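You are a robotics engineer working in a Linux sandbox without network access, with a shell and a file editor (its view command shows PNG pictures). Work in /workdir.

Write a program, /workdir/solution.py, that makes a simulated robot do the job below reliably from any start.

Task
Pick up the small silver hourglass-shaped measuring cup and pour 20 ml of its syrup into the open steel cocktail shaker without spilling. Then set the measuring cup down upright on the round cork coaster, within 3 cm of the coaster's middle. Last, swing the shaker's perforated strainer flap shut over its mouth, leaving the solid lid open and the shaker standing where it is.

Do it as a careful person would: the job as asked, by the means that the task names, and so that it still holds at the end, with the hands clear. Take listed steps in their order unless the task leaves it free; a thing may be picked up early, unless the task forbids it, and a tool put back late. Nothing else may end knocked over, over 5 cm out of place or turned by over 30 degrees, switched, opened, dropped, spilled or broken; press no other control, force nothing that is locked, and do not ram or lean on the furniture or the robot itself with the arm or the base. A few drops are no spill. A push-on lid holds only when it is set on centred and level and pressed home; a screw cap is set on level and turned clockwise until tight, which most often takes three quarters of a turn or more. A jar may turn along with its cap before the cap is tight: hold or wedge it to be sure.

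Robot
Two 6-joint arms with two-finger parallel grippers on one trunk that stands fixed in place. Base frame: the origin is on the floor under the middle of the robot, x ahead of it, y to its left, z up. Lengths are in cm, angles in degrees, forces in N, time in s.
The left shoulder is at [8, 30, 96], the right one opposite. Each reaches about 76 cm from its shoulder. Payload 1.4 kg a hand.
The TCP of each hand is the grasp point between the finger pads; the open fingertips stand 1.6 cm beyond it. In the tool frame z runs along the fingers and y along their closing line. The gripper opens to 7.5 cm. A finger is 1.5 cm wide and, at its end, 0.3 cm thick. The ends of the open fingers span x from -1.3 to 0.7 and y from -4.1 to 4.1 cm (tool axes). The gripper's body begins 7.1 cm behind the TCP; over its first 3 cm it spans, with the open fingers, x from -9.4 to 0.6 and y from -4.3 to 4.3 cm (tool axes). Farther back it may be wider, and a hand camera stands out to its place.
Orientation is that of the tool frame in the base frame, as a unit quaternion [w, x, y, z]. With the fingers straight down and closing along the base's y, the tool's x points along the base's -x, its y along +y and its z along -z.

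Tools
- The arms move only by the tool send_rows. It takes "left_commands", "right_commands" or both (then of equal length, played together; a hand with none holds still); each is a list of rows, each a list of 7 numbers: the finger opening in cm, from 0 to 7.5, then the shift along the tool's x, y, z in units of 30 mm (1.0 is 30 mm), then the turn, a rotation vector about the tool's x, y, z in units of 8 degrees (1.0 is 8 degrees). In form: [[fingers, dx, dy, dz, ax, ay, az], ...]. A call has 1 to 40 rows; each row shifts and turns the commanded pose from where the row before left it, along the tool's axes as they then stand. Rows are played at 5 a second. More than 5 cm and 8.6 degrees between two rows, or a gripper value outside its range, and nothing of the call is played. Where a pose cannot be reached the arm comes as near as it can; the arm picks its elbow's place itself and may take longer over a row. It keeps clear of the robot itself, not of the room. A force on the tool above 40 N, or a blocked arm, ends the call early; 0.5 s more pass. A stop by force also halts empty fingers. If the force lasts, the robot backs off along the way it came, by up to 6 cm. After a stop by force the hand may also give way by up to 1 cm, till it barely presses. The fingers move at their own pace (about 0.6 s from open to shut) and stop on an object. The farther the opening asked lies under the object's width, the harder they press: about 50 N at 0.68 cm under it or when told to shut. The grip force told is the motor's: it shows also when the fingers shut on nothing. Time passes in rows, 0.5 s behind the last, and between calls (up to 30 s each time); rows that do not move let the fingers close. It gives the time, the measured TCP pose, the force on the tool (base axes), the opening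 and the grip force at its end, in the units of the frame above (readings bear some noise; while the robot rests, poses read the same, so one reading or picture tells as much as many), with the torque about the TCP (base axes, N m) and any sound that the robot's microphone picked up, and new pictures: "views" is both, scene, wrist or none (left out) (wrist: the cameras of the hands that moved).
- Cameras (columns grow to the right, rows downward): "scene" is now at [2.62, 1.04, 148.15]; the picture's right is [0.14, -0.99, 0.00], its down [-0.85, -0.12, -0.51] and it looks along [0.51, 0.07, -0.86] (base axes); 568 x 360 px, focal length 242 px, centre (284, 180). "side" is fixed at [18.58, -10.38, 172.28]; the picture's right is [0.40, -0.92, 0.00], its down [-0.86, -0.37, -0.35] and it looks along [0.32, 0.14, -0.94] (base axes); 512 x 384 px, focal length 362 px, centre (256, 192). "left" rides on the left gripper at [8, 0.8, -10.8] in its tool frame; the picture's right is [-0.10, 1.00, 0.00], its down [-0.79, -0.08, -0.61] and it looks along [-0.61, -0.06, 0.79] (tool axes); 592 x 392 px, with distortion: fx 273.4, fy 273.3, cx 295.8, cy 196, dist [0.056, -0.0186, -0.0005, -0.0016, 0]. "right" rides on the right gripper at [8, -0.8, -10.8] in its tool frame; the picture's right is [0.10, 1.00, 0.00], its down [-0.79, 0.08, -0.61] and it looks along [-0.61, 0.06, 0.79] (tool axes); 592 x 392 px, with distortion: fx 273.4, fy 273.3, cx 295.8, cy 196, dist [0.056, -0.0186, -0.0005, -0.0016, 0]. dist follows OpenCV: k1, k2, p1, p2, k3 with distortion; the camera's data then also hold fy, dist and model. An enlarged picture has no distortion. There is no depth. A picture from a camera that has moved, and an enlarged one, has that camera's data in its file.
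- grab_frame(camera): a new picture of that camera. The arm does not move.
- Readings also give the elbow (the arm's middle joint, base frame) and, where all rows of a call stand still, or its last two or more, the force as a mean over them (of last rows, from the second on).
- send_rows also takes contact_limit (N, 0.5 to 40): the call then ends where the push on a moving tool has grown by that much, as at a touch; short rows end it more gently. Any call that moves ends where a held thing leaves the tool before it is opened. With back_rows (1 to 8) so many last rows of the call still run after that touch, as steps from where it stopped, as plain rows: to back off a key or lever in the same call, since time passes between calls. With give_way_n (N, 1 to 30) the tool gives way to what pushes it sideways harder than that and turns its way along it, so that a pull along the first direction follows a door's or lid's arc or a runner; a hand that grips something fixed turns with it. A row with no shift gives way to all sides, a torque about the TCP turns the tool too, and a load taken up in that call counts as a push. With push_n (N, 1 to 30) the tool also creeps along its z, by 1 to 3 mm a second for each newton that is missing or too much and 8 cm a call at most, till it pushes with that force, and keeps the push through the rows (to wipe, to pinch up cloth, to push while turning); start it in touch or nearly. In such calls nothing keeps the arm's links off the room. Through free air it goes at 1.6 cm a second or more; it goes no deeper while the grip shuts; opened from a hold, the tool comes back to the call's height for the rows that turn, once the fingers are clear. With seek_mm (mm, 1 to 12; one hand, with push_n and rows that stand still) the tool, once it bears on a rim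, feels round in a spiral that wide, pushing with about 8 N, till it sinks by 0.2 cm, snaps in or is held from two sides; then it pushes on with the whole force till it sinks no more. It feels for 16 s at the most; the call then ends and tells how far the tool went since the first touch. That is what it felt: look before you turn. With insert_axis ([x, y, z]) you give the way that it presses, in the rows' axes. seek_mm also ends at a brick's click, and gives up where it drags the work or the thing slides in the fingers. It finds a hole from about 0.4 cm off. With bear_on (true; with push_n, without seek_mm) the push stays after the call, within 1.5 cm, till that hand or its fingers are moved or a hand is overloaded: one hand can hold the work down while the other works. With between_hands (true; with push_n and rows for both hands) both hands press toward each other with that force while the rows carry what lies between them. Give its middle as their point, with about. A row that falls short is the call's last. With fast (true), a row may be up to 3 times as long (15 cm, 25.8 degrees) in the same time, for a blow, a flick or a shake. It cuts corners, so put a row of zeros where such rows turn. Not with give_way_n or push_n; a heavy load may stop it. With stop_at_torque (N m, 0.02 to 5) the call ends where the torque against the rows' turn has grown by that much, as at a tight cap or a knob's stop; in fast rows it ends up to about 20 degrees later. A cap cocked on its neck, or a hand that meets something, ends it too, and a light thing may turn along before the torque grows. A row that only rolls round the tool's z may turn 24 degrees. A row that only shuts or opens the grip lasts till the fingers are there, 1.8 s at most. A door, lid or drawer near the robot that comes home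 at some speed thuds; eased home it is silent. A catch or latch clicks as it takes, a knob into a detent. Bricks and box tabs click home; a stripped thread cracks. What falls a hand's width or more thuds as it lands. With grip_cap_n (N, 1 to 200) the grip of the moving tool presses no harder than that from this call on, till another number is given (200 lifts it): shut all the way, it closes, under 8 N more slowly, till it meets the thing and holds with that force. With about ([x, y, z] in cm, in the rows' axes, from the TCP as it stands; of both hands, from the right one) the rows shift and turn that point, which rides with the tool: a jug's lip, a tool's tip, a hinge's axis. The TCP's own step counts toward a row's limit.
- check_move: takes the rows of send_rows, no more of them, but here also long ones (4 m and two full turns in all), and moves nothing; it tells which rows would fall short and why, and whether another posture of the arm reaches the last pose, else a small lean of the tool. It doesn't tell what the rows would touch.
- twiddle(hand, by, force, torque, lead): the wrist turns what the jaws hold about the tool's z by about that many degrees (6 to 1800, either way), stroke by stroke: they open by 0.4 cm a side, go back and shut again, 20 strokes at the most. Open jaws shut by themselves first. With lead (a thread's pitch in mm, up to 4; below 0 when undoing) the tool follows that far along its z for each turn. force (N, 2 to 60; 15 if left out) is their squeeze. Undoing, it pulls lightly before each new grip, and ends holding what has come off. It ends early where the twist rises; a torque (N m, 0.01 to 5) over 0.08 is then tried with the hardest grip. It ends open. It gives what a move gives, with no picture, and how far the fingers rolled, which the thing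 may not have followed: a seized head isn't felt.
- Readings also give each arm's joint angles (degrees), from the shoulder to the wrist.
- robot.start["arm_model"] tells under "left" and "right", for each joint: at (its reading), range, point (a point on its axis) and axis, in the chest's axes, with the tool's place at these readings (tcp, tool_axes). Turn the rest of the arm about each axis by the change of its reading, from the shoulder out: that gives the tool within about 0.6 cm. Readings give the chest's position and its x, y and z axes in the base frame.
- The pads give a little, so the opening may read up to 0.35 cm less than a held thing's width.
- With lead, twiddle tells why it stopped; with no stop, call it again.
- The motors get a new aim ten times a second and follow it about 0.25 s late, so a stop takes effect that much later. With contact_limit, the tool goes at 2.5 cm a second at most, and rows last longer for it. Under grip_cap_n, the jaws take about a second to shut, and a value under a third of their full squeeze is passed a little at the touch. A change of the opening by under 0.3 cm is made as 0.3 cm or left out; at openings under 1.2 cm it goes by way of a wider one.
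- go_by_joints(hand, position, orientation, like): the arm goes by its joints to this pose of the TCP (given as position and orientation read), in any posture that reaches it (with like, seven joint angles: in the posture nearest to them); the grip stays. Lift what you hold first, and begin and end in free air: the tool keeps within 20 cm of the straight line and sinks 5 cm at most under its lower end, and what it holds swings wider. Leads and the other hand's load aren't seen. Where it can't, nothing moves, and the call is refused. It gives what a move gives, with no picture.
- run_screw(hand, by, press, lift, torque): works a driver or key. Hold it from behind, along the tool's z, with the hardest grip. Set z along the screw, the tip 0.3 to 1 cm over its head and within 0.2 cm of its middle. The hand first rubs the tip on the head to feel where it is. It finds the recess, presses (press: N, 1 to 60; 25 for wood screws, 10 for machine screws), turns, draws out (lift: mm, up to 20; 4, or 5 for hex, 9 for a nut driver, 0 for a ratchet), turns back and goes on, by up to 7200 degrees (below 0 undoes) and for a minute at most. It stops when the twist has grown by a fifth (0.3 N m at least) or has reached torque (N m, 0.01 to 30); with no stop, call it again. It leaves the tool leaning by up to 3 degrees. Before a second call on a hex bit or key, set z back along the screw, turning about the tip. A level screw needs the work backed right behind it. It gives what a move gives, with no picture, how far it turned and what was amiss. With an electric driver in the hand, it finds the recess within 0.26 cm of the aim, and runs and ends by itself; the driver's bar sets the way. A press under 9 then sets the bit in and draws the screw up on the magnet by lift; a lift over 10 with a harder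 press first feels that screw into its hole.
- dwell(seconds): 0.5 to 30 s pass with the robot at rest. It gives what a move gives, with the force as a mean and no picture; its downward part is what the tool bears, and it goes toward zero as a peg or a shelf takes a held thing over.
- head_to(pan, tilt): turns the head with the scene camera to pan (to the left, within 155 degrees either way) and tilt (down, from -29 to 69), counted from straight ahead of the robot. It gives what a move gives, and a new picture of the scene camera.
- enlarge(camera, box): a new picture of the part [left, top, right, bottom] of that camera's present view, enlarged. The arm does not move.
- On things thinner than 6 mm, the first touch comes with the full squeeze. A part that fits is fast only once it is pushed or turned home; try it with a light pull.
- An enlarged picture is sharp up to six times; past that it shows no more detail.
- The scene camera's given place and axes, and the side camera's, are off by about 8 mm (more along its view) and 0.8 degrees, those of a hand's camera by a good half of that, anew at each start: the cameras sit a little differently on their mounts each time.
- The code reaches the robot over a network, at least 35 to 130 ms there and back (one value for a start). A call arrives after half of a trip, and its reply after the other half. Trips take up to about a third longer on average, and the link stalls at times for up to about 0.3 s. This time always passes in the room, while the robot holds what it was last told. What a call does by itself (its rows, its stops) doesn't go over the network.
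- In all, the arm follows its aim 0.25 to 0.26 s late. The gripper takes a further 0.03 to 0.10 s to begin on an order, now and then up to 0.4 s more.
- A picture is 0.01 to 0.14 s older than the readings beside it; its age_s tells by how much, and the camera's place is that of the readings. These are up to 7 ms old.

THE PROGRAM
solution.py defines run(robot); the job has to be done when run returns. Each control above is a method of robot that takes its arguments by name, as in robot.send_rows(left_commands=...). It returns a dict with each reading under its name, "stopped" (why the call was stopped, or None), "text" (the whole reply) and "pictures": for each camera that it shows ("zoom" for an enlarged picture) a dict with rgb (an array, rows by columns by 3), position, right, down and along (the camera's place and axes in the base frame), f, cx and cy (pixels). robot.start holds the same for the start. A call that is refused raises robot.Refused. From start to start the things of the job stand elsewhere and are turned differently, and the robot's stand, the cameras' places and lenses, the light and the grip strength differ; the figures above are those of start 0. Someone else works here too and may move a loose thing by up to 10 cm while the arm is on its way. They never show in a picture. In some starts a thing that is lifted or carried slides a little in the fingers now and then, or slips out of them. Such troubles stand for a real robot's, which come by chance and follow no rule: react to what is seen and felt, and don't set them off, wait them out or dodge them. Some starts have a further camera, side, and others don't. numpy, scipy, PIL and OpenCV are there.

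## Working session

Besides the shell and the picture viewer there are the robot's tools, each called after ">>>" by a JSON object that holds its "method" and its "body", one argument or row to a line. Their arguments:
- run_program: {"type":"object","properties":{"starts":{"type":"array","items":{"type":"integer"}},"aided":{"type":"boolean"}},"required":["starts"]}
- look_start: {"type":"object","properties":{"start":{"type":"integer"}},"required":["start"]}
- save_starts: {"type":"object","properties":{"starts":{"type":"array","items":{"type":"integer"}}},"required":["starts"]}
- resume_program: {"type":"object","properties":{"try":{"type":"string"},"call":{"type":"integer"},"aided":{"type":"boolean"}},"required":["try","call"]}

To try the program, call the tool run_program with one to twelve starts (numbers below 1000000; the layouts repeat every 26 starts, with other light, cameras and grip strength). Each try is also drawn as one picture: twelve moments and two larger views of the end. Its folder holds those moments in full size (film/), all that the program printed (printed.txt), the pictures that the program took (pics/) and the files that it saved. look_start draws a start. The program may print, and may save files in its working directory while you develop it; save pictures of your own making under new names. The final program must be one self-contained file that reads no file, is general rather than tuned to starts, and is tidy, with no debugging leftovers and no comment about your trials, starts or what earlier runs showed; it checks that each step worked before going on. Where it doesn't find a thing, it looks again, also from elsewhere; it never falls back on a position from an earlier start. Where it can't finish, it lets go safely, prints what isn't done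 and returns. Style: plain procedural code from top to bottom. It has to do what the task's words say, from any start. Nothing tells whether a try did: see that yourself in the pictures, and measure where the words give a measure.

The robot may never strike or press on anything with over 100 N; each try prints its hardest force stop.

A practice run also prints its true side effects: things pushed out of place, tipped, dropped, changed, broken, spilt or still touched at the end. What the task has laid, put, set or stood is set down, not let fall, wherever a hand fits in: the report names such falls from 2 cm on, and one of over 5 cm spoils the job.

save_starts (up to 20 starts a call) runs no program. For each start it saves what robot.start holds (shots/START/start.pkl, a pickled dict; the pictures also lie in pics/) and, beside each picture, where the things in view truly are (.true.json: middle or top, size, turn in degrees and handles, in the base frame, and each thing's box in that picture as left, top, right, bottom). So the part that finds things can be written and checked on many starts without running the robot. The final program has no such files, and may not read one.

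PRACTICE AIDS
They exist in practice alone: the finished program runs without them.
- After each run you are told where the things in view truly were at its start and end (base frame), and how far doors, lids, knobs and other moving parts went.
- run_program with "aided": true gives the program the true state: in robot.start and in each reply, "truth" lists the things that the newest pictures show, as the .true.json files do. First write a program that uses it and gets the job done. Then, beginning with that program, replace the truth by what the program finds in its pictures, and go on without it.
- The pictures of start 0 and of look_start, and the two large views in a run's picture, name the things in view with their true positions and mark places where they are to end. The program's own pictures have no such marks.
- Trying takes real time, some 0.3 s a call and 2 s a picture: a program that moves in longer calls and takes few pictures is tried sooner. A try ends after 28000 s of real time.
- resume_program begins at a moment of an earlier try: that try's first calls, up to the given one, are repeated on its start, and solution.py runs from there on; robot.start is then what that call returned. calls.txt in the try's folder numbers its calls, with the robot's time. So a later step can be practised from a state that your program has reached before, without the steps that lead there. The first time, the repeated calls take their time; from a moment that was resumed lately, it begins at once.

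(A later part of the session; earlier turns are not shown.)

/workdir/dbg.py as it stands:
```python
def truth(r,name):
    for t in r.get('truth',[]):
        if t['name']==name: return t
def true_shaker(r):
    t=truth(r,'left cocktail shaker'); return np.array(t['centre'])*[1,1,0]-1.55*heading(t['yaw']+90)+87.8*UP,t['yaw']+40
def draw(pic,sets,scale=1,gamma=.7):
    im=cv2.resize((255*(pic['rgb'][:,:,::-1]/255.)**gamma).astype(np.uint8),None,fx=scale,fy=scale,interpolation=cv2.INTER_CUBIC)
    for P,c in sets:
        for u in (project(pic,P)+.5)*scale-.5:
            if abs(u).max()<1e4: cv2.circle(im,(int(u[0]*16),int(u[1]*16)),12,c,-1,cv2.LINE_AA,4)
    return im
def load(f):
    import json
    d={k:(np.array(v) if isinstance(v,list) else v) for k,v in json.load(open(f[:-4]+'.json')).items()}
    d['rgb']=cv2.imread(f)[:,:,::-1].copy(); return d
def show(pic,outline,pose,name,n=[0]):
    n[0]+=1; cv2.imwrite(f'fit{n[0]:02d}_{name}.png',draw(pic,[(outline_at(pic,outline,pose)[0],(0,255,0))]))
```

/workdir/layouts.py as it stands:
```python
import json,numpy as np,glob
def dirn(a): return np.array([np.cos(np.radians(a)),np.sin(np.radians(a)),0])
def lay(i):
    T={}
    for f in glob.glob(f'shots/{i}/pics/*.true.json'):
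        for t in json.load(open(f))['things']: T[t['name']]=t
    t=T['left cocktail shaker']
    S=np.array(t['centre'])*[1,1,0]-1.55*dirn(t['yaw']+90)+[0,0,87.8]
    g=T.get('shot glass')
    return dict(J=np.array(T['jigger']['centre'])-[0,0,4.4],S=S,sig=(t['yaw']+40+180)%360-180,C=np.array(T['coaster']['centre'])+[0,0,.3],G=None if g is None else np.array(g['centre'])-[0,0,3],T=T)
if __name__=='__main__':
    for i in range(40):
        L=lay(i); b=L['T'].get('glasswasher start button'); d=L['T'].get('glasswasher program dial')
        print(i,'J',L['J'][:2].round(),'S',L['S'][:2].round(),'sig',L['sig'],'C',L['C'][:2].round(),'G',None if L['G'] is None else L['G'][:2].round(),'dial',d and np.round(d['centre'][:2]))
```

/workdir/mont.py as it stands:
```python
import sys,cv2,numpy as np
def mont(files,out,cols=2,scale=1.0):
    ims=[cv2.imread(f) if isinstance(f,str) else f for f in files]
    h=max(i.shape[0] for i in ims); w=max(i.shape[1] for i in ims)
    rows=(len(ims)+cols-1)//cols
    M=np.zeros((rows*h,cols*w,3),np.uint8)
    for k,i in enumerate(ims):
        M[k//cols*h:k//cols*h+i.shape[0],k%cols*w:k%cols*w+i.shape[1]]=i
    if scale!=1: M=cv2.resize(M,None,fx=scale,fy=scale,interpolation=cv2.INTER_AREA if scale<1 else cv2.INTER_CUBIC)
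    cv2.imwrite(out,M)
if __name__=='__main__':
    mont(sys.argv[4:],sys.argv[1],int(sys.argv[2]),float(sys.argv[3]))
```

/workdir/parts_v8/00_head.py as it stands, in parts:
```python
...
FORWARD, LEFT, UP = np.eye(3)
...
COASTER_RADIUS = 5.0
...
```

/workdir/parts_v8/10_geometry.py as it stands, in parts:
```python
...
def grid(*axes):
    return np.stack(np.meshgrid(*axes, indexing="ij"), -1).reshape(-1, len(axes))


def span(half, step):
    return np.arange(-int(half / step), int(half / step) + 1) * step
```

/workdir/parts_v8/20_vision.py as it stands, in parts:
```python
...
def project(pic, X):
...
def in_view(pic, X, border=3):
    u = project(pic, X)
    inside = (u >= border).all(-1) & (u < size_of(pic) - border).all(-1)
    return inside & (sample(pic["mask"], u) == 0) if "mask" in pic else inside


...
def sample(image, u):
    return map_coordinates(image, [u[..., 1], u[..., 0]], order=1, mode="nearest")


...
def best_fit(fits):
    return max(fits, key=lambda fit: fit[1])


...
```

>>> {"method": "run_program", "body": {
  "starts": [1,2,8,11,12,18,20,21,23,24,25,84560],
  "aided": true
}}

```text
start 1: the program ran to its end; ended at 79 s after 83 calls; force stops 0; side effects: none; picture: runs/042_start1/film.png
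truly, at the start (base frame, cm): jigger middle [35.4, 13.3, 76.4], turned 33.0 degrees; left cocktail shaker middle [73.3, 1.4, 79.9], turned -121.0 degrees; coaster middle [51.7, -6.6, 72.3], turned 110.0 degrees; left cocktail shaker strainer middle [72.7, -2.6, 92.5], turned to 102.0 degrees (shut 0.0, open 104.0); shot glass middle [55.9, 22.3, 75.0], turned 45.0 degrees; glasswasher start button middle [47.4, -26.2, 64.1], slid to -0.0 (shut 0.0, open 0.2); glasswasher program dial middle [28.3, -8.4, 64.7], turned to 0.0 degrees (shut 0.0, open 240.0)
truly, at the end (base frame, cm): jigger middle [51.6, -5.9, 77.0], turned 33.0 degrees; left cocktail shaker middle [73.3, 1.4, 79.9], turned -121.0 degrees; coaster middle [51.7, -6.6, 72.3], turned 110.0 degrees; left cocktail shaker strainer middle [72.7, -2.6, 92.5], turned to 102.0 degrees (shut 0.0, open 104.0); shot glass middle [55.9, 22.3, 75.0], turned 45.0 degrees; glasswasher start button middle [47.4, -26.2, 64.1], slid to -0.0 (shut 0.0, open 0.2); glasswasher program dial middle [28.3, -8.4, 64.7], turned to 0.0 degrees (shut 0.0, open 240.0)
truly, parts that move: left cocktail shaker strainer turns from 0 (shut) to 104 (open) degrees: 102 at the start, 102 to 102 on the way, 102 at the end; glasswasher start button slides from 0 (shut) to 2 (open) mm: -0 at the start, -0 to -0 on the way, -0 at the end; glasswasher program dial turns from 0 (shut) to 240 (open) degrees: 0 at the start, 0 to 0 on the way, 0 at the end; left cocktail shaker lid turns from 0 (shut) to 104 (open) degrees: 102.1 at the start, 102.1 to 102.1 on the way, 102.1 at the end; glasswasher door turns from 0 (shut) to 88 (open) degrees: -0 at the start, -0 to -0 on the way, -0 at the end; machine isolator switch turns from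 0 (shut) to 90 (open) degrees: 90 at the start, 90 to 90 on the way, 90 at the end
real 362 s

start 2: the program ran to its end; ended at 64 s after 65 calls; force stops 0; side effects: none; picture: runs/042_start2/film.png
truly, at the start (base frame, cm): jigger middle [33.4, -5.1, 76.4], turned 42.0 degrees; left cocktail shaker middle [65.0, -4.3, 79.9], turned 174.0 degrees; coaster middle [45.1, 2.0, 72.3], turned -18.0 degrees; left cocktail shaker strainer middle [61.1, -5.5, 92.5], turned to 102.0 degrees (shut 0.0, open 104.0); shot glass middle [53.1, 25.1, 75.0], turned 45.0 degrees; glasswasher start button middle [50.9, -29.7, 64.1], slid to -0.0 (shut 0.0, open 0.2); glasswasher program dial middle [31.9, -12.0, 64.7], turned to 0.0 degrees (shut 0.0, open 240.0); left cocktail shaker lid middle [69.2, -6.9, 91.9], turned to 102.1 degrees (shut 0.0, open 104.0)
truly, at the end (base frame, cm): jigger middle [45.5, 2.6, 77.0], turned 42.0 degrees; left cocktail shaker middle [65.0, -4.3, 79.9], turned 174.0 degrees; coaster middle [45.1, 2.0, 72.3], turned -18.0 degrees; left cocktail shaker strainer middle [61.1, -5.5, 92.5], turned to 102.0 degrees (shut 0.0, open 104.0); shot glass middle [53.1, 25.1, 75.0], turned 45.0 degrees; glasswasher start button middle [50.9, -29.7, 64.1], slid to -0.0 (shut 0.0, open 0.2); glasswasher program dial middle [31.9, -12.0, 64.7], turned to 0.0 degrees (shut 0.0, open 240.0); glasswasher power button middle [25.4, -4.3, 64.1], slid to -0.0 (shut 0.0, open 0.2)
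truly, parts that move: left cocktail shaker strainer turns from 0 (shut) to 104 (open) degrees: 102 at the start, 102 to 102 on the way, 102 at the end; glasswasher start button slides from 0 (shut) to 2 (open) mm: -0 at the start, -0 to -0 on the way, -0 at the end; glasswasher program dial turns from 0 (shut) to 240 (open) degrees: 0 at the start, 0 to 0 on the way, 0 at the end; left cocktail shaker lid turns from 0 (shut) to 104 (open) degrees: 102.1 at the start, 102.1 to 102.1 on the way, 102.1 at the end; glasswasher door turns from 0 (shut) to 88 (open) degrees: -0 at the start, -0 to -0 on the way, -0 at the end; glasswasher power button slides from 0 (shut) to 2 (open) mm: -0 at the start, -0 to -0 on the way, -0 at the end
real 164 s

start 8: the program ran to its end; ended at 84 s after 90 calls; force stops 0; side effects: none; picture: runs/042_start8/film.png
truly, at the start (base frame, cm): jigger middle [35.1, 5.2, 76.4], turned -62.0 degrees; left cocktail shaker middle [70.6, 6.9, 79.9], turned 1.0 degrees; coaster middle [56.3, -13.7, 72.3], turned 112.0 degrees; left cocktail shaker strainer middle [74.3, 8.5, 92.5], turned to 102.0 degrees (shut 0.0, open 104.0); glasswasher start button middle [50.9, -29.7, 64.1], slid to -0.0 (shut 0.0, open 0.2); shot glass middle [64.6, 29.3, 75.0], turned 45.0 degrees; glasswasher program dial middle [31.9, -12.0, 64.7], turned to 0.0 degrees (shut 0.0, open 240.0); left cocktail shaker lid middle [66.1, 8.9, 91.9], turned to 102.1 degrees (shut 0.0, open 104.0)
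truly, at the end (base frame, cm): jigger middle [57.0, -10.3, 77.0], turned -62.0 degrees; left cocktail shaker middle [70.6, 6.9, 79.9], turned 1.0 degrees; coaster middle [56.3, -13.7, 72.3], turned 112.0 degrees; left cocktail shaker strainer middle [74.3, 8.5, 92.5], turned to 102.0 degrees (shut 0.0, open 104.0); glasswasher start button middle [50.9, -29.7, 64.1], slid to -0.0 (shut 0.0, open 0.2); glasswasher program dial middle [31.9, -12.0, 64.7], turned to 0.0 degrees (shut 0.0, open 240.0); shot glass middle [64.6, 29.3, 75.0], turned 45.0 degrees; glasswasher power button middle [25.4, -4.3, 64.1], slid to -0.0 (shut 0.0, open 0.2); left cocktail shaker lid middle [66.1, 8.9, 91.9], turned to 102.1 degrees (shut 0.0, open 104.0)
truly, parts that move: left cocktail shaker strainer turns from 0 (shut) to 104 (open) degrees: 102 at the start, 102 to 102 on the way, 102 at the end; glasswasher start button slides from 0 (shut) to 2 (open) mm: -0 at the start, -0 to -0 on the way, -0 at the end; glasswasher program dial turns from 0 (shut) to 240 (open) degrees: 0 at the start, 0 to 0 on the way, 0 at the end; left cocktail shaker lid turns from 0 (shut) to 104 (open) degrees: 102.1 at the start, 102.1 to 102.1 on the way, 102.1 at the end; glasswasher door turns from 0 (shut) to 88 (open) degrees: -0 at the start, -0 to -0 on the way, -0 at the end; machine isolator switch turns from 0 (shut) to 90 (open) degrees: 90 at the start, 90 to 90 on the way, 90 at the end; glasswasher power button slides from 0 (shut) to 2 (open) mm: -0 at the start, -0 to -0 on the way, -0 at the end
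real 231 s

start 11: the program ran to its end; ended at 40 s after 37 calls; force stops 0; side effects: jigger is still touched; picture: runs/042_start11/film.png
truly, at the start (base frame, cm): jigger middle [46.3, 1.6, 76.4], turned -121.0 degrees; left cocktail shaker middle [66.8, 9.8, 79.9], turned 42.0 degrees; coaster middle [67.3, -7.9, 72.3], turned -127.0 degrees; left cocktail shaker strainer middle [68.5, 13.4, 92.5], turned to 102.0 degrees (shut 0.0, open 104.0); shot glass middle [61.8, 26.4, 75.0], turned 45.0 degrees; glasswasher start button middle [50.9, -29.7, 64.1], slid to -0.0 (shut 0.0, open 0.2); glasswasher program dial middle [31.9, -12.0, 64.7], turned to 0.0 degrees (shut 0.0, open 240.0); left cocktail shaker lid middle [62.1, 8.4, 91.9], turned to 102.1 degrees (shut 0.0, open 104.0)
truly, at the end (base frame, cm): jigger middle [49.8, -2.9, 76.7], turned -125.0 degrees; left cocktail shaker middle [66.8, 9.8, 79.9], turned 42.0 degrees; coaster middle [67.3, -7.9, 72.3], turned -127.0 degrees; left cocktail shaker strainer middle [68.5, 13.4, 92.5], turned to 102.0 degrees (shut 0.0, open 104.0); left cocktail shaker lid middle [62.1, 8.4, 91.9], turned to 102.1 degrees (shut 0.0, open 104.0); glasswasher program dial middle [31.9, -12.0, 64.7], turned to 0.0 degrees (shut 0.0, open 240.0); shot glass middle [61.8, 26.4, 75.0], turned 45.0 degrees; glasswasher door middle [41.5, -15.1, 40.2], turned to -0.0 degrees (shut 0.0, open 88.0)
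truly, parts that move: left cocktail shaker strainer turns from 0 (shut) to 104 (open) degrees: 102 at the start, 102 to 102 on the way, 102 at the end; glasswasher start button slides from 0 (shut) to 2 (open) mm: -0 at the start, -0 to -0 on the way, -0 at the end; glasswasher program dial turns from 0 (shut) to 240 (open) degrees: 0 at the start, 0 to 0 on the way, 0 at the end; left cocktail shaker lid turns from 0 (shut) to 104 (open) degrees: 102.1 at the start, 102.1 to 102.1 on the way, 102.1 at the end; glasswasher door turns from 0 (shut) to 88 (open) degrees: -0 at the start, -0 to -0 on the way, -0 at the end
the cup slides in the fingers
real 104 s

start 12: the program ran to its end; ended at 82 s after 86 calls; force stops 0; side effects: none; picture: runs/042_start12/film.png
truly, at the start (base frame, cm): jigger middle [40.5, 4.6, 76.4], turned 168.0 degrees; left cocktail shaker middle [56.2, 10.9, 79.9], turned -111.0 degrees; coaster middle [52.0, -15.8, 72.3], turned 77.0 degrees; left cocktail shaker strainer middle [56.2, 6.9, 92.5], turned to 102.0 degrees (shut 0.0, open 104.0); shot glass middle [51.0, 27.2, 75.0], turned 45.0 degrees; left cocktail shaker lid middle [59.7, 14.3, 91.9], turned to 102.1 degrees (shut 0.0, open 104.0); glasswasher start button middle [47.4, -26.2, 64.1], slid to -0.0 (shut 0.0, open 0.2); glasswasher program dial middle [28.3, -8.4, 64.7], turned to 0.0 degrees (shut 0.0, open 240.0)
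truly, at the end (base frame, cm): jigger middle [52.7, -15.2, 77.0], turned 169.0 degrees; left cocktail shaker middle [56.2, 10.9, 79.9], turned -111.0 degrees; coaster middle [52.1, -15.8, 72.3], turned 77.0 degrees; left cocktail shaker strainer middle [56.2, 6.9, 92.5], turned to 102.0 degrees (shut 0.0, open 104.0); shot glass middle [51.0, 27.2, 75.0], turned 45.0 degrees; left cocktail shaker lid middle [59.7, 14.3, 91.9], turned to 102.1 degrees (shut 0.0, open 104.0); glasswasher start button middle [47.4, -26.2, 64.1], slid to -0.0 (shut 0.0, open 0.2); glasswasher program dial middle [28.3, -8.4, 64.7], turned to 0.0 degrees (shut 0.0, open 240.0)
truly, parts that move: left cocktail shaker strainer turns from 0 (shut) to 104 (open) degrees: 102 at the start, 102 to 102 on the way, 102 at the end; left cocktail shaker lid turns from 0 (shut) to 104 (open) degrees: 102.1 at the start, 102.1 to 102.1 on the way, 102.1 at the end; glasswasher start button slides from 0 (shut) to 2 (open) mm: -0 at the start, -0 to -0 on the way, -0 at the end; glasswasher program dial turns from 0 (shut) to 240 (open) degrees: 0 at the start, 0 to 0 on the way, 0 at the end; glasswasher door turns from 0 (shut) to 88 (open) degrees: -0 at the start, -0 to -0 on the way, -0 at the end
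real 245 s

start 18: the program ran to its end; ended at 88 s after 93 calls; force stops 0; side effects: none; picture: runs/042_start18/film.png
truly, at the start (base frame, cm): jigger middle [27.9, 3.5, 76.4], turned 124.0 degrees; left cocktail shaker middle [46.5, -4.7, 79.9], turned -112.0 degrees; coaster middle [57.4, -17.0, 72.3], turned -79.0 degrees; left cocktail shaker strainer middle [46.5, -8.7, 92.5], turned to 102.0 degrees (shut 0.0, open 104.0); shot glass middle [47.5, 19.2, 75.0], turned 45.0 degrees; glasswasher start button middle [47.4, -26.2, 64.1], slid to -0.0 (shut 0.0, open 0.2); left cocktail shaker lid middle [50.1, -1.3, 91.9], turned to 102.1 degrees (shut 0.0, open 104.0); glasswasher program dial middle [28.3, -8.4, 64.7], turned to 0.0 degrees (shut 0.0, open 240.0)
truly, at the end (base frame, cm): jigger middle [58.2, -16.0, 77.0], turned 84.0 degrees; left cocktail shaker middle [46.5, -4.7, 79.9], turned -112.0 degrees; coaster middle [57.4, -17.0, 72.3], turned -79.0 degrees; left cocktail shaker strainer middle [46.5, -8.7, 92.5], turned to 102.0 degrees (shut 0.0, open 104.0); shot glass middle [47.5, 19.2, 75.0], turned 45.0 degrees; glasswasher start button middle [47.4, -26.2, 64.1], slid to -0.0 (shut 0.0, open 0.2); left cocktail shaker lid middle [50.1, -1.3, 91.9], turned to 102.1 degrees (shut 0.0, open 104.0); glasswasher program dial middle [28.3, -8.4, 64.7], turned to 0.0 degrees (shut 0.0, open 240.0)
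truly, parts that move: left cocktail shaker strainer turns from 0 (shut) to 104 (open) degrees: 102 at the start, 102 to 102 on the way, 102 at the end; glasswasher start button slides from 0 (shut) to 2 (open) mm: -0 at the start, -0 to -0 on the way, -0 at the end; left cocktail shaker lid turns from 0 (shut) to 104 (open) degrees: 102.1 at the start, 102.1 to 102.1 on the way, 102.1 at the end; glasswasher program dial turns from 0 (shut) to 240 (open) degrees: 0 at the start, 0 to 0 on the way, 0 at the end; glasswasher door turns from 0 (shut) to 88 (open) degrees: -0 at the start, -0 to -0 on the way, -0 at the end; glasswasher power button slides from 0 (shut) to 2 (open) mm: -0 at the start, -0 to -0 on the way, -0 at the end; machine isolator switch turns from 0 (shut) to 90 (open) degrees: 90 at the start, 90 to 90 on the way, 90 at the end
real 254 s

start 20: the program ran to its end; ended at 72 s after 75 calls; force stops 0; side effects: none; picture: runs/042_start20/film.png
truly, at the start (base frame, cm): jigger middle [42.3, 15.4, 76.4], turned 109.0 degrees; left cocktail shaker middle [70.8, 8.7, 79.9], turned 137.0 degrees; coaster middle [50.7, -4.5, 72.3], turned 136.0 degrees; left cocktail shaker strainer middle [67.1, 10.1, 92.5], turned to 102.0 degrees (shut 0.0, open 104.0); glasswasher start button middle [47.4, -26.2, 64.1], slid to -0.0 (shut 0.0, open 0.2); shot glass middle [58.9, 19.3, 75.0], turned 45.0 degrees; glasswasher program dial middle [28.3, -8.4, 64.7], turned to 0.0 degrees (shut 0.0, open 240.0); left cocktail shaker lid middle [72.6, 4.1, 91.9], turned to 102.1 degrees (shut 0.0, open 104.0)
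truly, at the end (base frame, cm): jigger middle [51.0, -4.5, 77.0], turned 109.0 degrees; left cocktail shaker middle [70.8, 8.7, 79.9], turned 137.0 degrees; coaster middle [50.7, -4.5, 72.3], turned 136.0 degrees; left cocktail shaker strainer middle [67.1, 10.1, 92.5], turned to 102.0 degrees (shut 0.0, open 104.0); glasswasher start button middle [47.4, -26.2, 64.1], slid to -0.0 (shut 0.0, open 0.2); shot glass middle [58.9, 19.3, 75.0], turned 45.0 degrees; glasswasher program dial middle [28.3, -8.4, 64.7], turned to 0.0 degrees (shut 0.0, open 240.0)
truly, parts that move: left cocktail shaker strainer turns from 0 (shut) to 104 (open) degrees: 102 at the start, 102 to 102 on the way, 102 at the end; glasswasher start button slides from 0 (shut) to 2 (open) mm: -0 at the start, -0 to -0 on the way, -0 at the end; glasswasher program dial turns from 0 (shut) to 240 (open) degrees: 0 at the start, 0 to 0 on the way, 0 at the end; left cocktail shaker lid turns from 0 (shut) to 104 (open) degrees: 102.1 at the start, 102.1 to 102.1 on the way, 102.1 at the end; glasswasher door turns from 0 (shut) to 88 (open) degrees: -0 at the start, -0 to -0 on the way, -0 at the end; machine isolator switch turns from 0 (shut) to 90 (open) degrees: 90 at the start, 90 to 90 on the way, 90 at the end
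real 223 s

start 21: the program ran to its end; ended at 92 s after 90 calls; force stops 0; side effects: none; picture: runs/042_start21/film.png
truly, at the start (base frame, cm): jigger middle [32.4, 2.0, 76.4], turned -40.0 degrees; left cocktail shaker middle [46.6, 4.2, 79.9], turned -17.0 degrees; coaster middle [54.3, -23.1, 72.3], turned -46.0 degrees; left cocktail shaker strainer middle [50.6, 4.6, 92.5], turned to 102.0 degrees (shut 0.0, open 104.0); left cocktail shaker lid middle [43.0, 7.6, 91.9], turned to 102.1 degrees (shut 0.0, open 104.0); shot glass middle [54.1, 18.7, 75.0], turned 45.0 degrees; glasswasher start button middle [50.9, -29.7, 64.1], slid to -0.0 (shut 0.0, open 0.2); glasswasher program dial middle [31.9, -12.0, 64.7], turned to 0.0 degrees (shut 0.0, open 240.0)
truly, at the end (base frame, cm): jigger middle [55.0, -22.0, 77.0], turned -48.0 degrees; left cocktail shaker middle [46.6, 4.2, 79.9], turned -17.0 degrees; coaster middle [54.3, -23.0, 72.3], turned -46.0 degrees; left cocktail shaker strainer middle [50.6, 4.6, 92.5], turned to 102.0 degrees (shut 0.0, open 104.0); left cocktail shaker lid middle [43.0, 7.6, 91.9], turned to 102.1 degrees (shut 0.0, open 104.0); shot glass middle [54.1, 18.7, 75.0], turned 45.0 degrees; glasswasher start button middle [50.9, -29.7, 64.1], slid to -0.0 (shut 0.0, open 0.2); glasswasher program dial middle [31.9, -12.0, 64.7], turned to 0.0 degrees (shut 0.0, open 240.0); glasswasher power button middle [25.4, -4.3, 64.1], slid to -0.0 (shut 0.0, open 0.2)
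truly, parts that move: left cocktail shaker strainer turns from 0 (shut) to 104 (open) degrees: 102 at the start, 102 to 102 on the way, 102 at the end; left cocktail shaker lid turns from 0 (shut) to 104 (open) degrees: 102.1 at the start, 102.1 to 102.1 on the way, 102.1 at the end; glasswasher start button slides from 0 (shut) to 2 (open) mm: -0 at the start, -0 to -0 on the way, -0 at the end; glasswasher program dial turns from 0 (shut) to 240 (open) degrees: 0 at the start, 0 to 0 on the way, 0 at the end; glasswasher power button slides from 0 (shut) to 2 (open) mm: -0 at the start, -0 to -0 on the way, -0 at the end; glasswasher door turns from 0 (shut) to 88 (open) degrees: -0 at the start, -0 to -0 on the way, -0 at the end
real 253 s

start 23: the program ran to its end; ended at 73 s after 72 calls; force stops 0; side effects: none; picture: runs/042_start23/film.png
truly, at the start (base frame, cm): jigger middle [46.0, 1.3, 76.4], turned -148.0 degrees; left cocktail shaker middle [72.8, 9.4, 79.9], turned -21.0 degrees; coaster middle [52.9, -11.2, 72.3], turned 61.0 degrees; left cocktail shaker strainer middle [76.8, 9.5, 92.5], turned to 102.0 degrees (shut 0.0, open 104.0); glasswasher start button middle [47.4, -26.2, 64.1], slid to -0.0 (shut 0.0, open 0.2); shot glass middle [61.3, 16.9, 75.0], turned 45.0 degrees; glasswasher program dial middle [28.3, -8.4, 64.7], turned to 0.0 degrees (shut 0.0, open 240.0); left cocktail shaker lid middle [69.5, 13.0, 91.9], turned to 102.1 degrees (shut 0.0, open 104.0)
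truly, at the end (base frame, cm): jigger middle [53.3, -12.0, 77.0], turned -148.0 degrees; left cocktail shaker middle [72.8, 9.4, 79.9], turned -21.0 degrees; coaster middle [52.9, -11.2, 72.3], turned 61.0 degrees; left cocktail shaker strainer middle [76.8, 9.5, 92.5], turned to 102.0 degrees (shut 0.0, open 104.0); glasswasher start button middle [47.4, -26.2, 64.1], slid to -0.0 (shut 0.0, open 0.2); glasswasher program dial middle [28.3, -8.4, 64.7], turned to 0.0 degrees (shut 0.0, open 240.0); shot glass middle [61.3, 16.9, 75.0], turned 45.0 degrees
truly, parts that move: left cocktail shaker strainer turns from 0 (shut) to 104 (open) degrees: 102 at the start, 102 to 102 on the way, 102 at the end; glasswasher start button slides from 0 (shut) to 2 (open) mm: -0 at the start, -0 to -0 on the way, -0 at the end; glasswasher program dial turns from 0 (shut) to 240 (open) degrees: 0 at the start, 0 to 0 on the way, 0 at the end; left cocktail shaker lid turns from 0 (shut) to 104 (open) degrees: 102.1 at the start, 102.1 to 102.1 on the way, 102.1 at the end; glasswasher door turns from 0 (shut) to 88 (open) degrees: -0 at the start, -0 to -0 on the way, -0 at the end; machine isolator switch turns from 0 (shut) to 90 (open) degrees: 90 at the start, 90 to 90 on the way, 90 at the end
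real 319 s

start 24: the program ran to its end; ended at 81 s after 86 calls; force stops 0; side effects: none; picture: runs/042_start24/film.png
truly, at the start (base frame, cm): jigger middle [40.4, -2.5, 76.4], turned 171.0 degrees; left cocktail shaker middle [71.6, -4.1, 79.9], turned -101.0 degrees; coaster middle [59.3, -17.2, 72.3], turned 89.0 degrees; left cocktail shaker strainer middle [72.4, -8.0, 92.5], turned to 102.0 degrees (shut 0.0, open 104.0); glasswasher start button middle [47.4, -40.3, 64.1], slid to -0.0 (shut 0.0, open 0.2); glasswasher program dial middle [28.3, -22.6, 64.7], turned to 0.0 degrees (shut 0.0, open 240.0); shot glass middle [59.0, 5.1, 75.0], turned 45.0 degrees
truly, at the end (base frame, cm): jigger middle [60.2, -16.0, 77.0], turned 172.0 degrees; left cocktail shaker middle [71.6, -4.1, 79.9], turned -101.0 degrees; coaster middle [59.3, -17.2, 72.3], turned 89.0 degrees; left cocktail shaker strainer middle [72.4, -8.0, 92.5], turned to 102.0 degrees (shut 0.0, open 104.0); glasswasher program dial middle [28.3, -22.6, 64.7], turned to 0.0 degrees (shut 0.0, open 240.0)
truly, parts that move: left cocktail shaker strainer turns from 0 (shut) to 104 (open) degrees: 102 at the start, 102 to 102 on the way, 102 at the end; glasswasher start button slides from 0 (shut) to 2 (open) mm: -0 at the start, -0 to -0 on the way, -0 at the end; glasswasher program dial turns from 0 (shut) to 240 (open) degrees: 0 at the start, 0 to 0 on the way, 0 at the end; left cocktail shaker lid turns from 0 (shut) to 104 (open) degrees: 102.1 at the start, 102.1 to 102.1 on the way, 102.1 at the end; glasswasher door turns from 0 (shut) to 88 (open) degrees: -0 at the start, -0 to -0 on the way, -0 at the end; machine isolator switch turns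 from 0 (shut) to 90 (open) degrees: 90 at the start, 90 to 90 on the way, 90 at the end
real 217 s

start 25: the program ran to its end; ended at 93 s after 95 calls; force stops 0; side effects: none; picture: runs/042_start25/film.png
truly, at the start (base frame, cm): jigger middle [49.3, 24.4, 76.4], turned 117.0 degrees; left cocktail shaker middle [57.4, 13.5, 79.9], turned -175.0 degrees; coaster middle [63.4, -7.2, 72.3], turned -94.0 degrees; left cocktail shaker strainer middle [53.8, 11.7, 92.5], turned to 102.0 degrees (shut 0.0, open 104.0); shot glass middle [60.2, 31.9, 75.0], turned 45.0 degrees; glasswasher start button middle [47.4, -26.2, 64.1], slid to -0.0 (shut 0.0, open 0.2); left cocktail shaker lid middle [62.0, 11.8, 91.9], turned to 102.1 degrees (shut 0.0, open 104.0); glasswasher program dial middle [28.3, -8.4, 64.7], turned to 0.0 degrees (shut 0.0, open 240.0)
truly, at the end (base frame, cm): jigger middle [64.2, -7.9, 77.0], turned 107.0 degrees; left cocktail shaker middle [57.4, 13.5, 79.9], turned -175.0 degrees; coaster middle [63.4, -7.2, 72.3], turned -94.0 degrees; left cocktail shaker strainer middle [53.8, 11.7, 92.5], turned to 102.0 degrees (shut 0.0, open 104.0); shot glass middle [60.2, 31.9, 75.0], turned 45.0 degrees; glasswasher start button middle [47.4, -26.2, 64.1], slid to -0.0 (shut 0.0, open 0.2); left cocktail shaker lid middle [62.0, 11.8, 91.9], turned to 102.1 degrees (shut 0.0, open 104.0); glasswasher program dial middle [28.3, -8.4, 64.7], turned to 0.0 degrees (shut 0.0, open 240.0)
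truly, parts that move: left cocktail shaker strainer turns from 0 (shut) to 104 (open) degrees: 102 at the start, 102 to 102 on the way, 102 at the end; glasswasher start button slides from 0 (shut) to 2 (open) mm: -0 at the start, -0 to -0 on the way, -0 at the end; left cocktail shaker lid turns from 0 (shut) to 104 (open) degrees: 102.1 at the start, 102.1 to 102.1 on the way, 102.1 at the end; glasswasher program dial turns from 0 (shut) to 240 (open) degrees: 0 at the start, 0 to 0 on the way, 0 at the end; glasswasher door turns from 0 (shut) to 88 (open) degrees: -0 at the start, -0 to -0 on the way, -0 at the end; machine isolator switch turns from 0 (shut) to 90 (open) degrees: 90 at the start, 90 to 90 on the way, 90 at the end
real 257 s

start 84560: the program ran to its end; ended at 90 s after 93 calls; force stops 0; side effects: none; picture: runs/042_start84560/film.png
truly, at the start (base frame, cm): jigger middle [35.1, 5.2, 76.4], turned -62.0 degrees; left cocktail shaker middle [70.6, 6.9, 79.9], turned 1.0 degrees; coaster middle [56.3, -13.7, 72.3], turned 112.0 degrees; left cocktail shaker strainer middle [74.3, 8.5, 92.5], turned to 102.0 degrees (shut 0.0, open 104.0); glasswasher start button middle [50.9, -29.7, 64.1], slid to -0.0 (shut 0.0, open 0.2); shot glass middle [64.6, 29.3, 75.0], turned 45.0 degrees; glasswasher program dial middle [31.9, -12.0, 64.7], turned to 0.0 degrees (shut 0.0, open 240.0); left cocktail shaker lid middle [66.1, 8.9, 91.9], turned to 102.1 degrees (shut 0.0, open 104.0)
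truly, at the end (base frame, cm): jigger middle [57.0, -10.0, 77.0], turned -62.0 degrees; left cocktail shaker middle [70.6, 6.9, 79.9], turned 1.0 degrees; coaster middle [56.3, -13.7, 72.3], turned 112.0 degrees; left cocktail shaker strainer middle [74.3, 8.5, 92.5], turned to 102.0 degrees (shut 0.0, open 104.0); glasswasher start button middle [50.9, -29.7, 64.1], slid to -0.0 (shut 0.0, open 0.2); glasswasher program dial middle [31.9, -12.0, 64.7], turned to 0.0 degrees (shut 0.0, open 240.0); shot glass middle [64.6, 29.3, 75.0], turned 45.0 degrees; glasswasher power button middle [25.4, -4.3, 64.1], slid to -0.0 (shut 0.0, open 0.2); left cocktail shaker lid middle [66.1, 8.9, 91.9], turned to 102.1 degrees (shut 0.0, open 104.0)
truly, parts that move: left cocktail shaker strainer turns from 0 (shut) to 104 (open) degrees: 102 at the start, 102 to 102 on the way, 102 at the end; glasswasher start button slides from 0 (shut) to 2 (open) mm: -0 at the start, -0 to -0 on the way, -0 at the end; glasswasher program dial turns from 0 (shut) to 240 (open) degrees: 0 at the start, 0 to 0 on the way, 0 at the end; left cocktail shaker lid turns from 0 (shut) to 104 (open) degrees: 102.1 at the start, 102.1 to 102.1 on the way, 102.1 at the end; glasswasher power button slides from 0 (shut) to 2 (open) mm: -0 at the start, -0 to -0 on the way, -0 at the end; glasswasher door turns from 0 (shut) to 88 (open) degrees: -0 at the start, -0 to -0 on the way, -0 at the end; machine isolator switch turns from 0 (shut) to 90 (open) degrees: 90 at the start, 90 to 90 on the way, 90 at the end
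real 241 s
```

```bash
cd /workdir; export OMP_NUM_THREADS=1; cat dev.py; python3 mont.py v/a.png 4 0.55 runs/042_*/fit*_cork.jpg
```

```text
import glob,json,time,pickle,sys
exec(''.join(open(f).read() for f in sorted(glob.glob('parts/*.py'))))
exec(open('dbg.py').read())
def LOG(*a): pass
from layouts import lay
from mont import mont
def truth_scene(i):
    L=lay(i); d=L['T']['glasswasher program dial']; yaw=azimuth_of(d['axis'])
    F=turn(yaw*UP); c=np.array(d['centre'])*[1,1,0]+F@(turn(-45*UP)@np.array([54.6-28.3,5.6+8.4,0]))+72*UP
    sc=dict(top=(c+F@[0,-.4,0],F),shaker=(L['S'],turn(L['sig']*UP)),cup=(L['J'],np.eye(3)),coaster=(L['C'],np.eye(3)),opening=102.,offset=np.zeros(3),mishaps=[],view=dict(position=np.array([2.6,1,148.])))
    if L['G'] is not None: sc['glass']=(L['G'],np.eye(3))
    return sc
np.set_printoptions(precision=2,suppress=True,linewidth=170)
```

View /workdir/v/a.png

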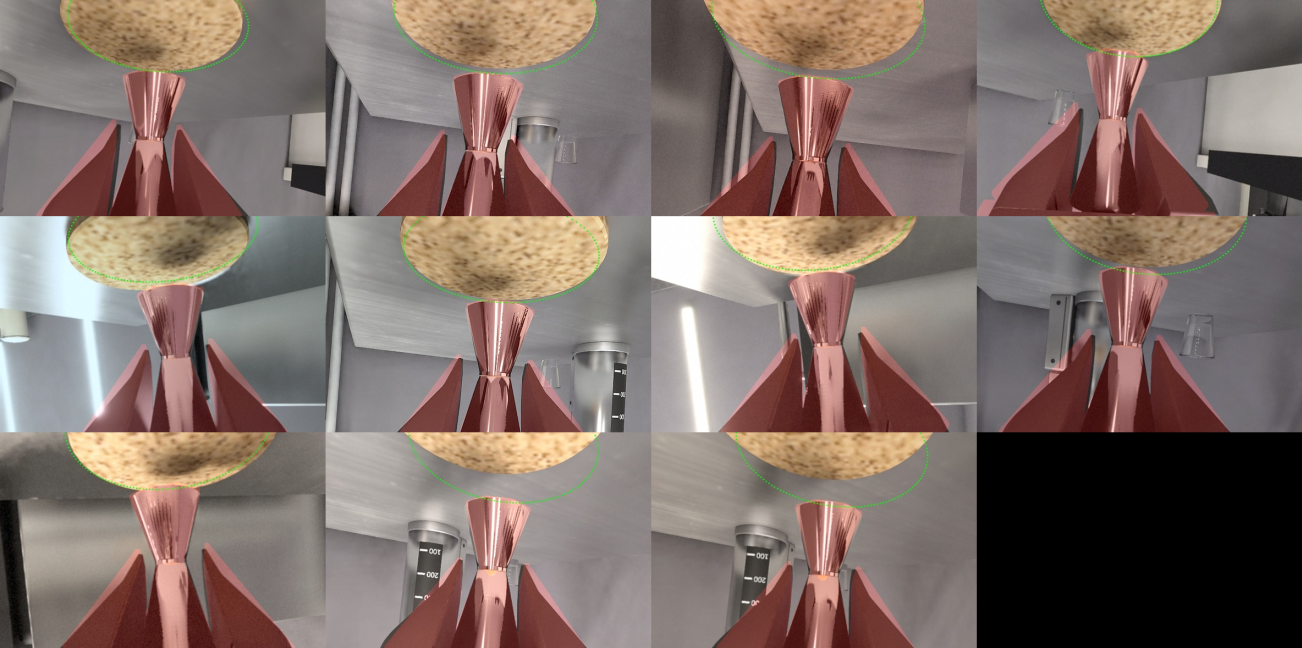

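```bash
cd /workdir; export OMP_NUM_THREADS=1; cat > t98.py <<'EOF'
from dev import *
import gzip
def yellow_of(pic):
    rgb = cv2.GaussianBlur(pic["rgb"].astype(np.float32), (0, 0), 1.2) + 20
    yellow = (np.minimum(rgb[..., 0], rgb[..., 1]) - rgb[..., 2]) / rgb.sum(2)
    return yellow - np.median(yellow)
def below(pic, coaster, thr=.052):
    points = coaster + grid(span(12, 0.25), span(12, 0.25), [0.0])
    points = points[in_view(pic, points)]
    cork = sample(yellow_of(pic), project(pic, points)) > thr
    middles = coaster + grid(span(6, 0.2), span(6, 0.2), [0.0])
    disc = np.linalg.norm(middles[:,None]-points,axis=2) < COASTER_RADIUS
    match = (disc & cork).sum(1) / ((disc | cork).sum(1) + 1)
    return middles[match.argmax()], match.max(), cork.sum()/16
ims=[]
for f in sorted(glob.glob('runs/042_*/cork*.pkl.gz')):
    pic,pose,prior,T,_=pickle.load(gzip.open(f))
    co,cup,tool=prior
    tj=np.array(T['jigger']['centre'])-4.4*UP; tc=np.array(T['coaster']['centre'])+.3*UP
    true=tc-tj; bel=co[0]-cup[0]
    t=time.time(); m,q,a=below(pic,co[0]); t=time.time()-t
    m2,q2,_=below(pic,cup[0]*UP+co[0]*[1,1,0]+true*UP)
    y=yellow_of(pic); ims.append(np.clip(y*1500+50,0,255).astype(np.uint8))
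    print(f[9:20],'true',true,'believed err',bel-true,'colour err',(m-cup[0]-true)[:2],'%.2f area %.0f'%(q,a),'| true z err',(m2-cup[0]-true)[:2],'%.2f'%q2,'cam h %.1f'%(pic['position'][2]-co[0][2]),'%.1fs'%t)
ims.append(ims[0]*0)
cv2.imwrite('v/a.png',cv2.resize(np.vstack([np.hstack([cv2.resize(i,(592,392)) for i in ims[k:k+4]]) for k in (0,4,8)]),None,fx=.5,fy=.5))
EOF
python3 t98.py
```

```text
start1/cork true [ 0.4 -0.7 -2.4] believed err [-0.31  0.45 -0.03] colour err [0.09 0.25] 0.98 area 69 | true z err [0.09 0.25] 0.98 cam h 6.5 1.2s
start12/cor true [-0.1 -0.4 -2.8] believed err [0.06 0.25 0.24] colour err [-0.14 -0.75] 0.94 area 54 | true z err [ 0.06 -0.15] 0.98 cam h 6.6 0.4s
start18/cor true [ 0.  -0.8 -3. ] believed err [0.17 0.84 0.4 ] colour err [-0.63 -0.56] 0.94 area 48 | true z err [0.17 0.24] 0.97 cam h 6.6 0.3s
start2/cork true [-0.3 -0.6 -2.5] believed err [ 0.05  0.39 -0.15] colour err [-0.15  0.39] 0.98 area 52 | true z err [ 0.05 -0.01] 0.98 cam h 7.5 0.5s
start20/cor true [-0.2 -0.4 -2.2] believed err [ 0.12  0.23 -0.37] colour err [ 0.32 -1.57] 0.89 area 85 | true z err [-0.08 -0.37] 0.96 cam h 6.0 0.4s
start21/cor true [-0.3 -1.2 -2.2] believed err [ 0.41  1.   -0.07] colour err [0.21 0.4 ] 0.98 area 71 | true z err [0.21 0.2 ] 0.97 cam h 6.4 0.4s
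start23/cor true [ 0.1  0.4 -2.3] believed err [-0.34 -0.1  -0.34] colour err [ 0.26 -0.9 ] 0.96 area 62 | true z err [-0.14  0.1 ] 0.97 cam h 6.5 0.3s
start24/cor true [-0.5 -0.9 -2.7] believed err [0.25 1.   0.16] colour err [ 0.05 -0.4 ] 0.96 area 40 | true z err [0.25 0.2 ] 0.97 cam h 6.8 0.3s
start25/cor true [-0.2  1.1 -2. ] believed err [ 0.35 -0.63 -0.41] colour err [ 0.95 -0.83] 0.97 area 55 | true z err [-0.05 -0.03] 0.97 cam h 6.4 0.3s
start8/cork true [-0.5 -3.8 -2.8] believed err [0.42 3.25 0.33] colour err [ 0.02 -0.75] 0.99 area 22 | true z err [ 0.22 -0.15] 0.98 cam h 7.5 0.6s
start84560/ true [-0.2 -3.7 -2.7] believed err [0.23 3.25 0.26] colour err [-0.17 -0.55] 0.97 area 26 | true z err [ 0.03 -0.15] 0.98 cam h 7.4 0.4s
```

View /workdir/v/a.png

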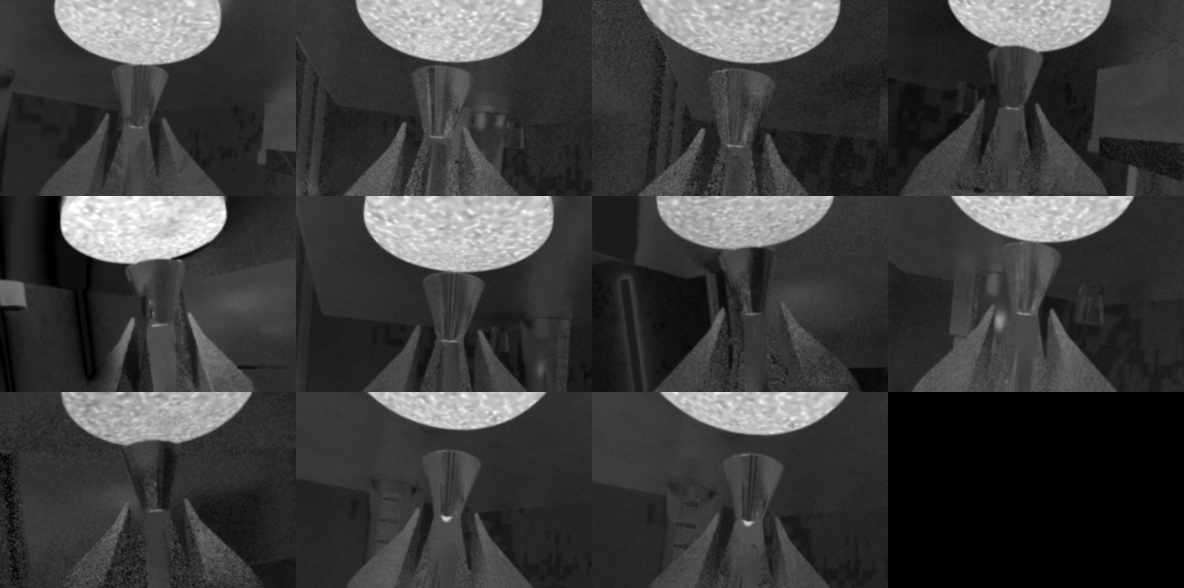

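```bash
cd /workdir; export OMP_NUM_THREADS=1; cat > t99.py <<'EOF'
from dev import *
import gzip
from scipy.signal import fftconvolve
def cork_in(pic):
    rgb = cv2.GaussianBlur(pic["rgb"].astype(np.float32), (0, 0), 1.2) + 20
    yellow = (np.minimum(rgb[..., 0], rgb[..., 1]) - rgb[..., 2]) / rgb.sum(2)
    return np.uint8(yellow - np.median(yellow) > 0.052)
def below(pic, place, pen):
    steps=span(12,.15); plane=grid(steps,steps,[0.]).reshape(len(steps),-1,3)
    disc=np.float32(np.linalg.norm(plane,axis=2)<COASTER_RADIUS); colour=cork_in(pic); fits=[]
    for rise in span(0.9,0.1):
        points=place+plane+rise*UP
        shown=in_view(pic,points); cork=shown&(sample(colour,project(pic,points))>0)
        both,expected=(cv2.filter2D(np.float32(a),-1,disc,borderType=cv2.BORDER_CONSTANT) for a in (cork,shown))
        match=both/(expected+cork.sum()-both+30)
        fits.append((points.reshape(-1,3)[match.argmax()],match.max()-pen*rise**2))
    return best_fit(fits)
E={}
for f in sorted(glob.glob('runs/042_*/cork*.pkl.gz')):
    pic,pose,prior,T,_=pickle.load(gzip.open(f))
    co,cup,tool=prior
    tj=np.array(T['jigger']['centre'])-4.4*UP; tc=np.array(T['coaster']['centre'])+.3*UP
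    true=tc-tj; bel=co[0]-cup[0]; out=[]
    for pen in 0,.03,.06,.12:
        t=time.time(); m,q=below(pic,co[0],pen); t=time.time()-t
        out+=[m-cup[0]-true,'%.2f'%q]; E.setdefault(pen,[]).append(m-cup[0]-true)
    print(f[9:17],bel-true,*out,'%.1fs'%t)
for p in E: print(p,np.sqrt((np.array(E[p])**2).mean(0)))
EOF
python3 t99.py
```

```text
start1/c [-0.31  0.45 -0.03] [-0.01  0.3  -0.03] 0.97 [-0.01  0.3  -0.03] 0.97 [-0.01  0.3  -0.03] 0.97 [-0.01  0.3  -0.03] 0.97 0.2s
start12/ [0.06 0.25 0.24] [ 0.21  0.25 -0.16] 0.98 [ 0.21  0.25 -0.16] 0.97 [ 0.21  0.25 -0.16] 0.97 [ 0.21  0.25 -0.16] 0.96 0.2s
start18/ [0.17 0.84 0.4 ] [ 0.17  0.39 -0.1 ] 0.98 [ 0.17  0.39 -0.1 ] 0.97 [ 0.17  0.39 -0.1 ] 0.96 [ 0.02  0.09 -0.  ] 0.95 0.2s
start2/c [ 0.05  0.39 -0.15] [-0.1   0.54 -0.25] 0.98 [-0.1   0.54 -0.25] 0.98 [-0.1   0.54 -0.25] 0.98 [-0.1   0.54 -0.25] 0.97 0.2s
start20/ [ 0.12  0.23 -0.37] [-0.03 -0.22  0.03] 0.95 [-0.03 -0.22  0.03] 0.95 [-0.03 -0.22  0.03] 0.94 [-0.03 -0.52 -0.07] 0.93 0.2s
start21/ [ 0.41  1.   -0.07] [ 0.11  0.4  -0.07] 0.97 [ 0.11  0.4  -0.07] 0.97 [ 0.11  0.4  -0.07] 0.97 [ 0.11  0.4  -0.07] 0.97 0.2s
start23/ [-0.34 -0.1  -0.34] [ 0.11 -0.25 -0.14] 0.98 [ 0.11 -0.25 -0.14] 0.98 [ 0.11 -0.25 -0.14] 0.97 [ 0.11 -0.25 -0.14] 0.97 0.2s
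start24/ [0.25 1.   0.16] [ 0.25  0.4  -0.14] 0.97 [ 0.25  0.4  -0.14] 0.97 [ 0.25  0.4  -0.14] 0.97 [ 0.1  -0.05  0.06] 0.96 0.2s
start25/ [ 0.35 -0.63 -0.41] [ 0.5  -0.48 -0.21] 0.98 [ 0.5  -0.48 -0.21] 0.98 [ 0.5  -0.48 -0.21] 0.97 [ 0.5  -0.48 -0.21] 0.97 0.2s
start8/c [0.42 3.25 0.33] [ 0.27 -0.05 -0.07] 0.96 [-0.03 -0.95  0.43] 0.95 [-0.03 -0.95  0.43] 0.95 [-0.03 -0.95  0.43] 0.95 0.2s
start845 [0.23 3.25 0.26] [ 0.08 -0.05 -0.04] 0.96 [ 0.08 -0.05 -0.04] 0.96 [-0.07 -0.65  0.26] 0.96 [-0.07 -0.65  0.26] 0.96 0.2s
0 [0.21 0.34 0.13]
0.03 [0.2  0.44 0.18]
0.06 [0.2  0.48 0.2 ]
0.12 [0.18 0.48 0.2 ]
```

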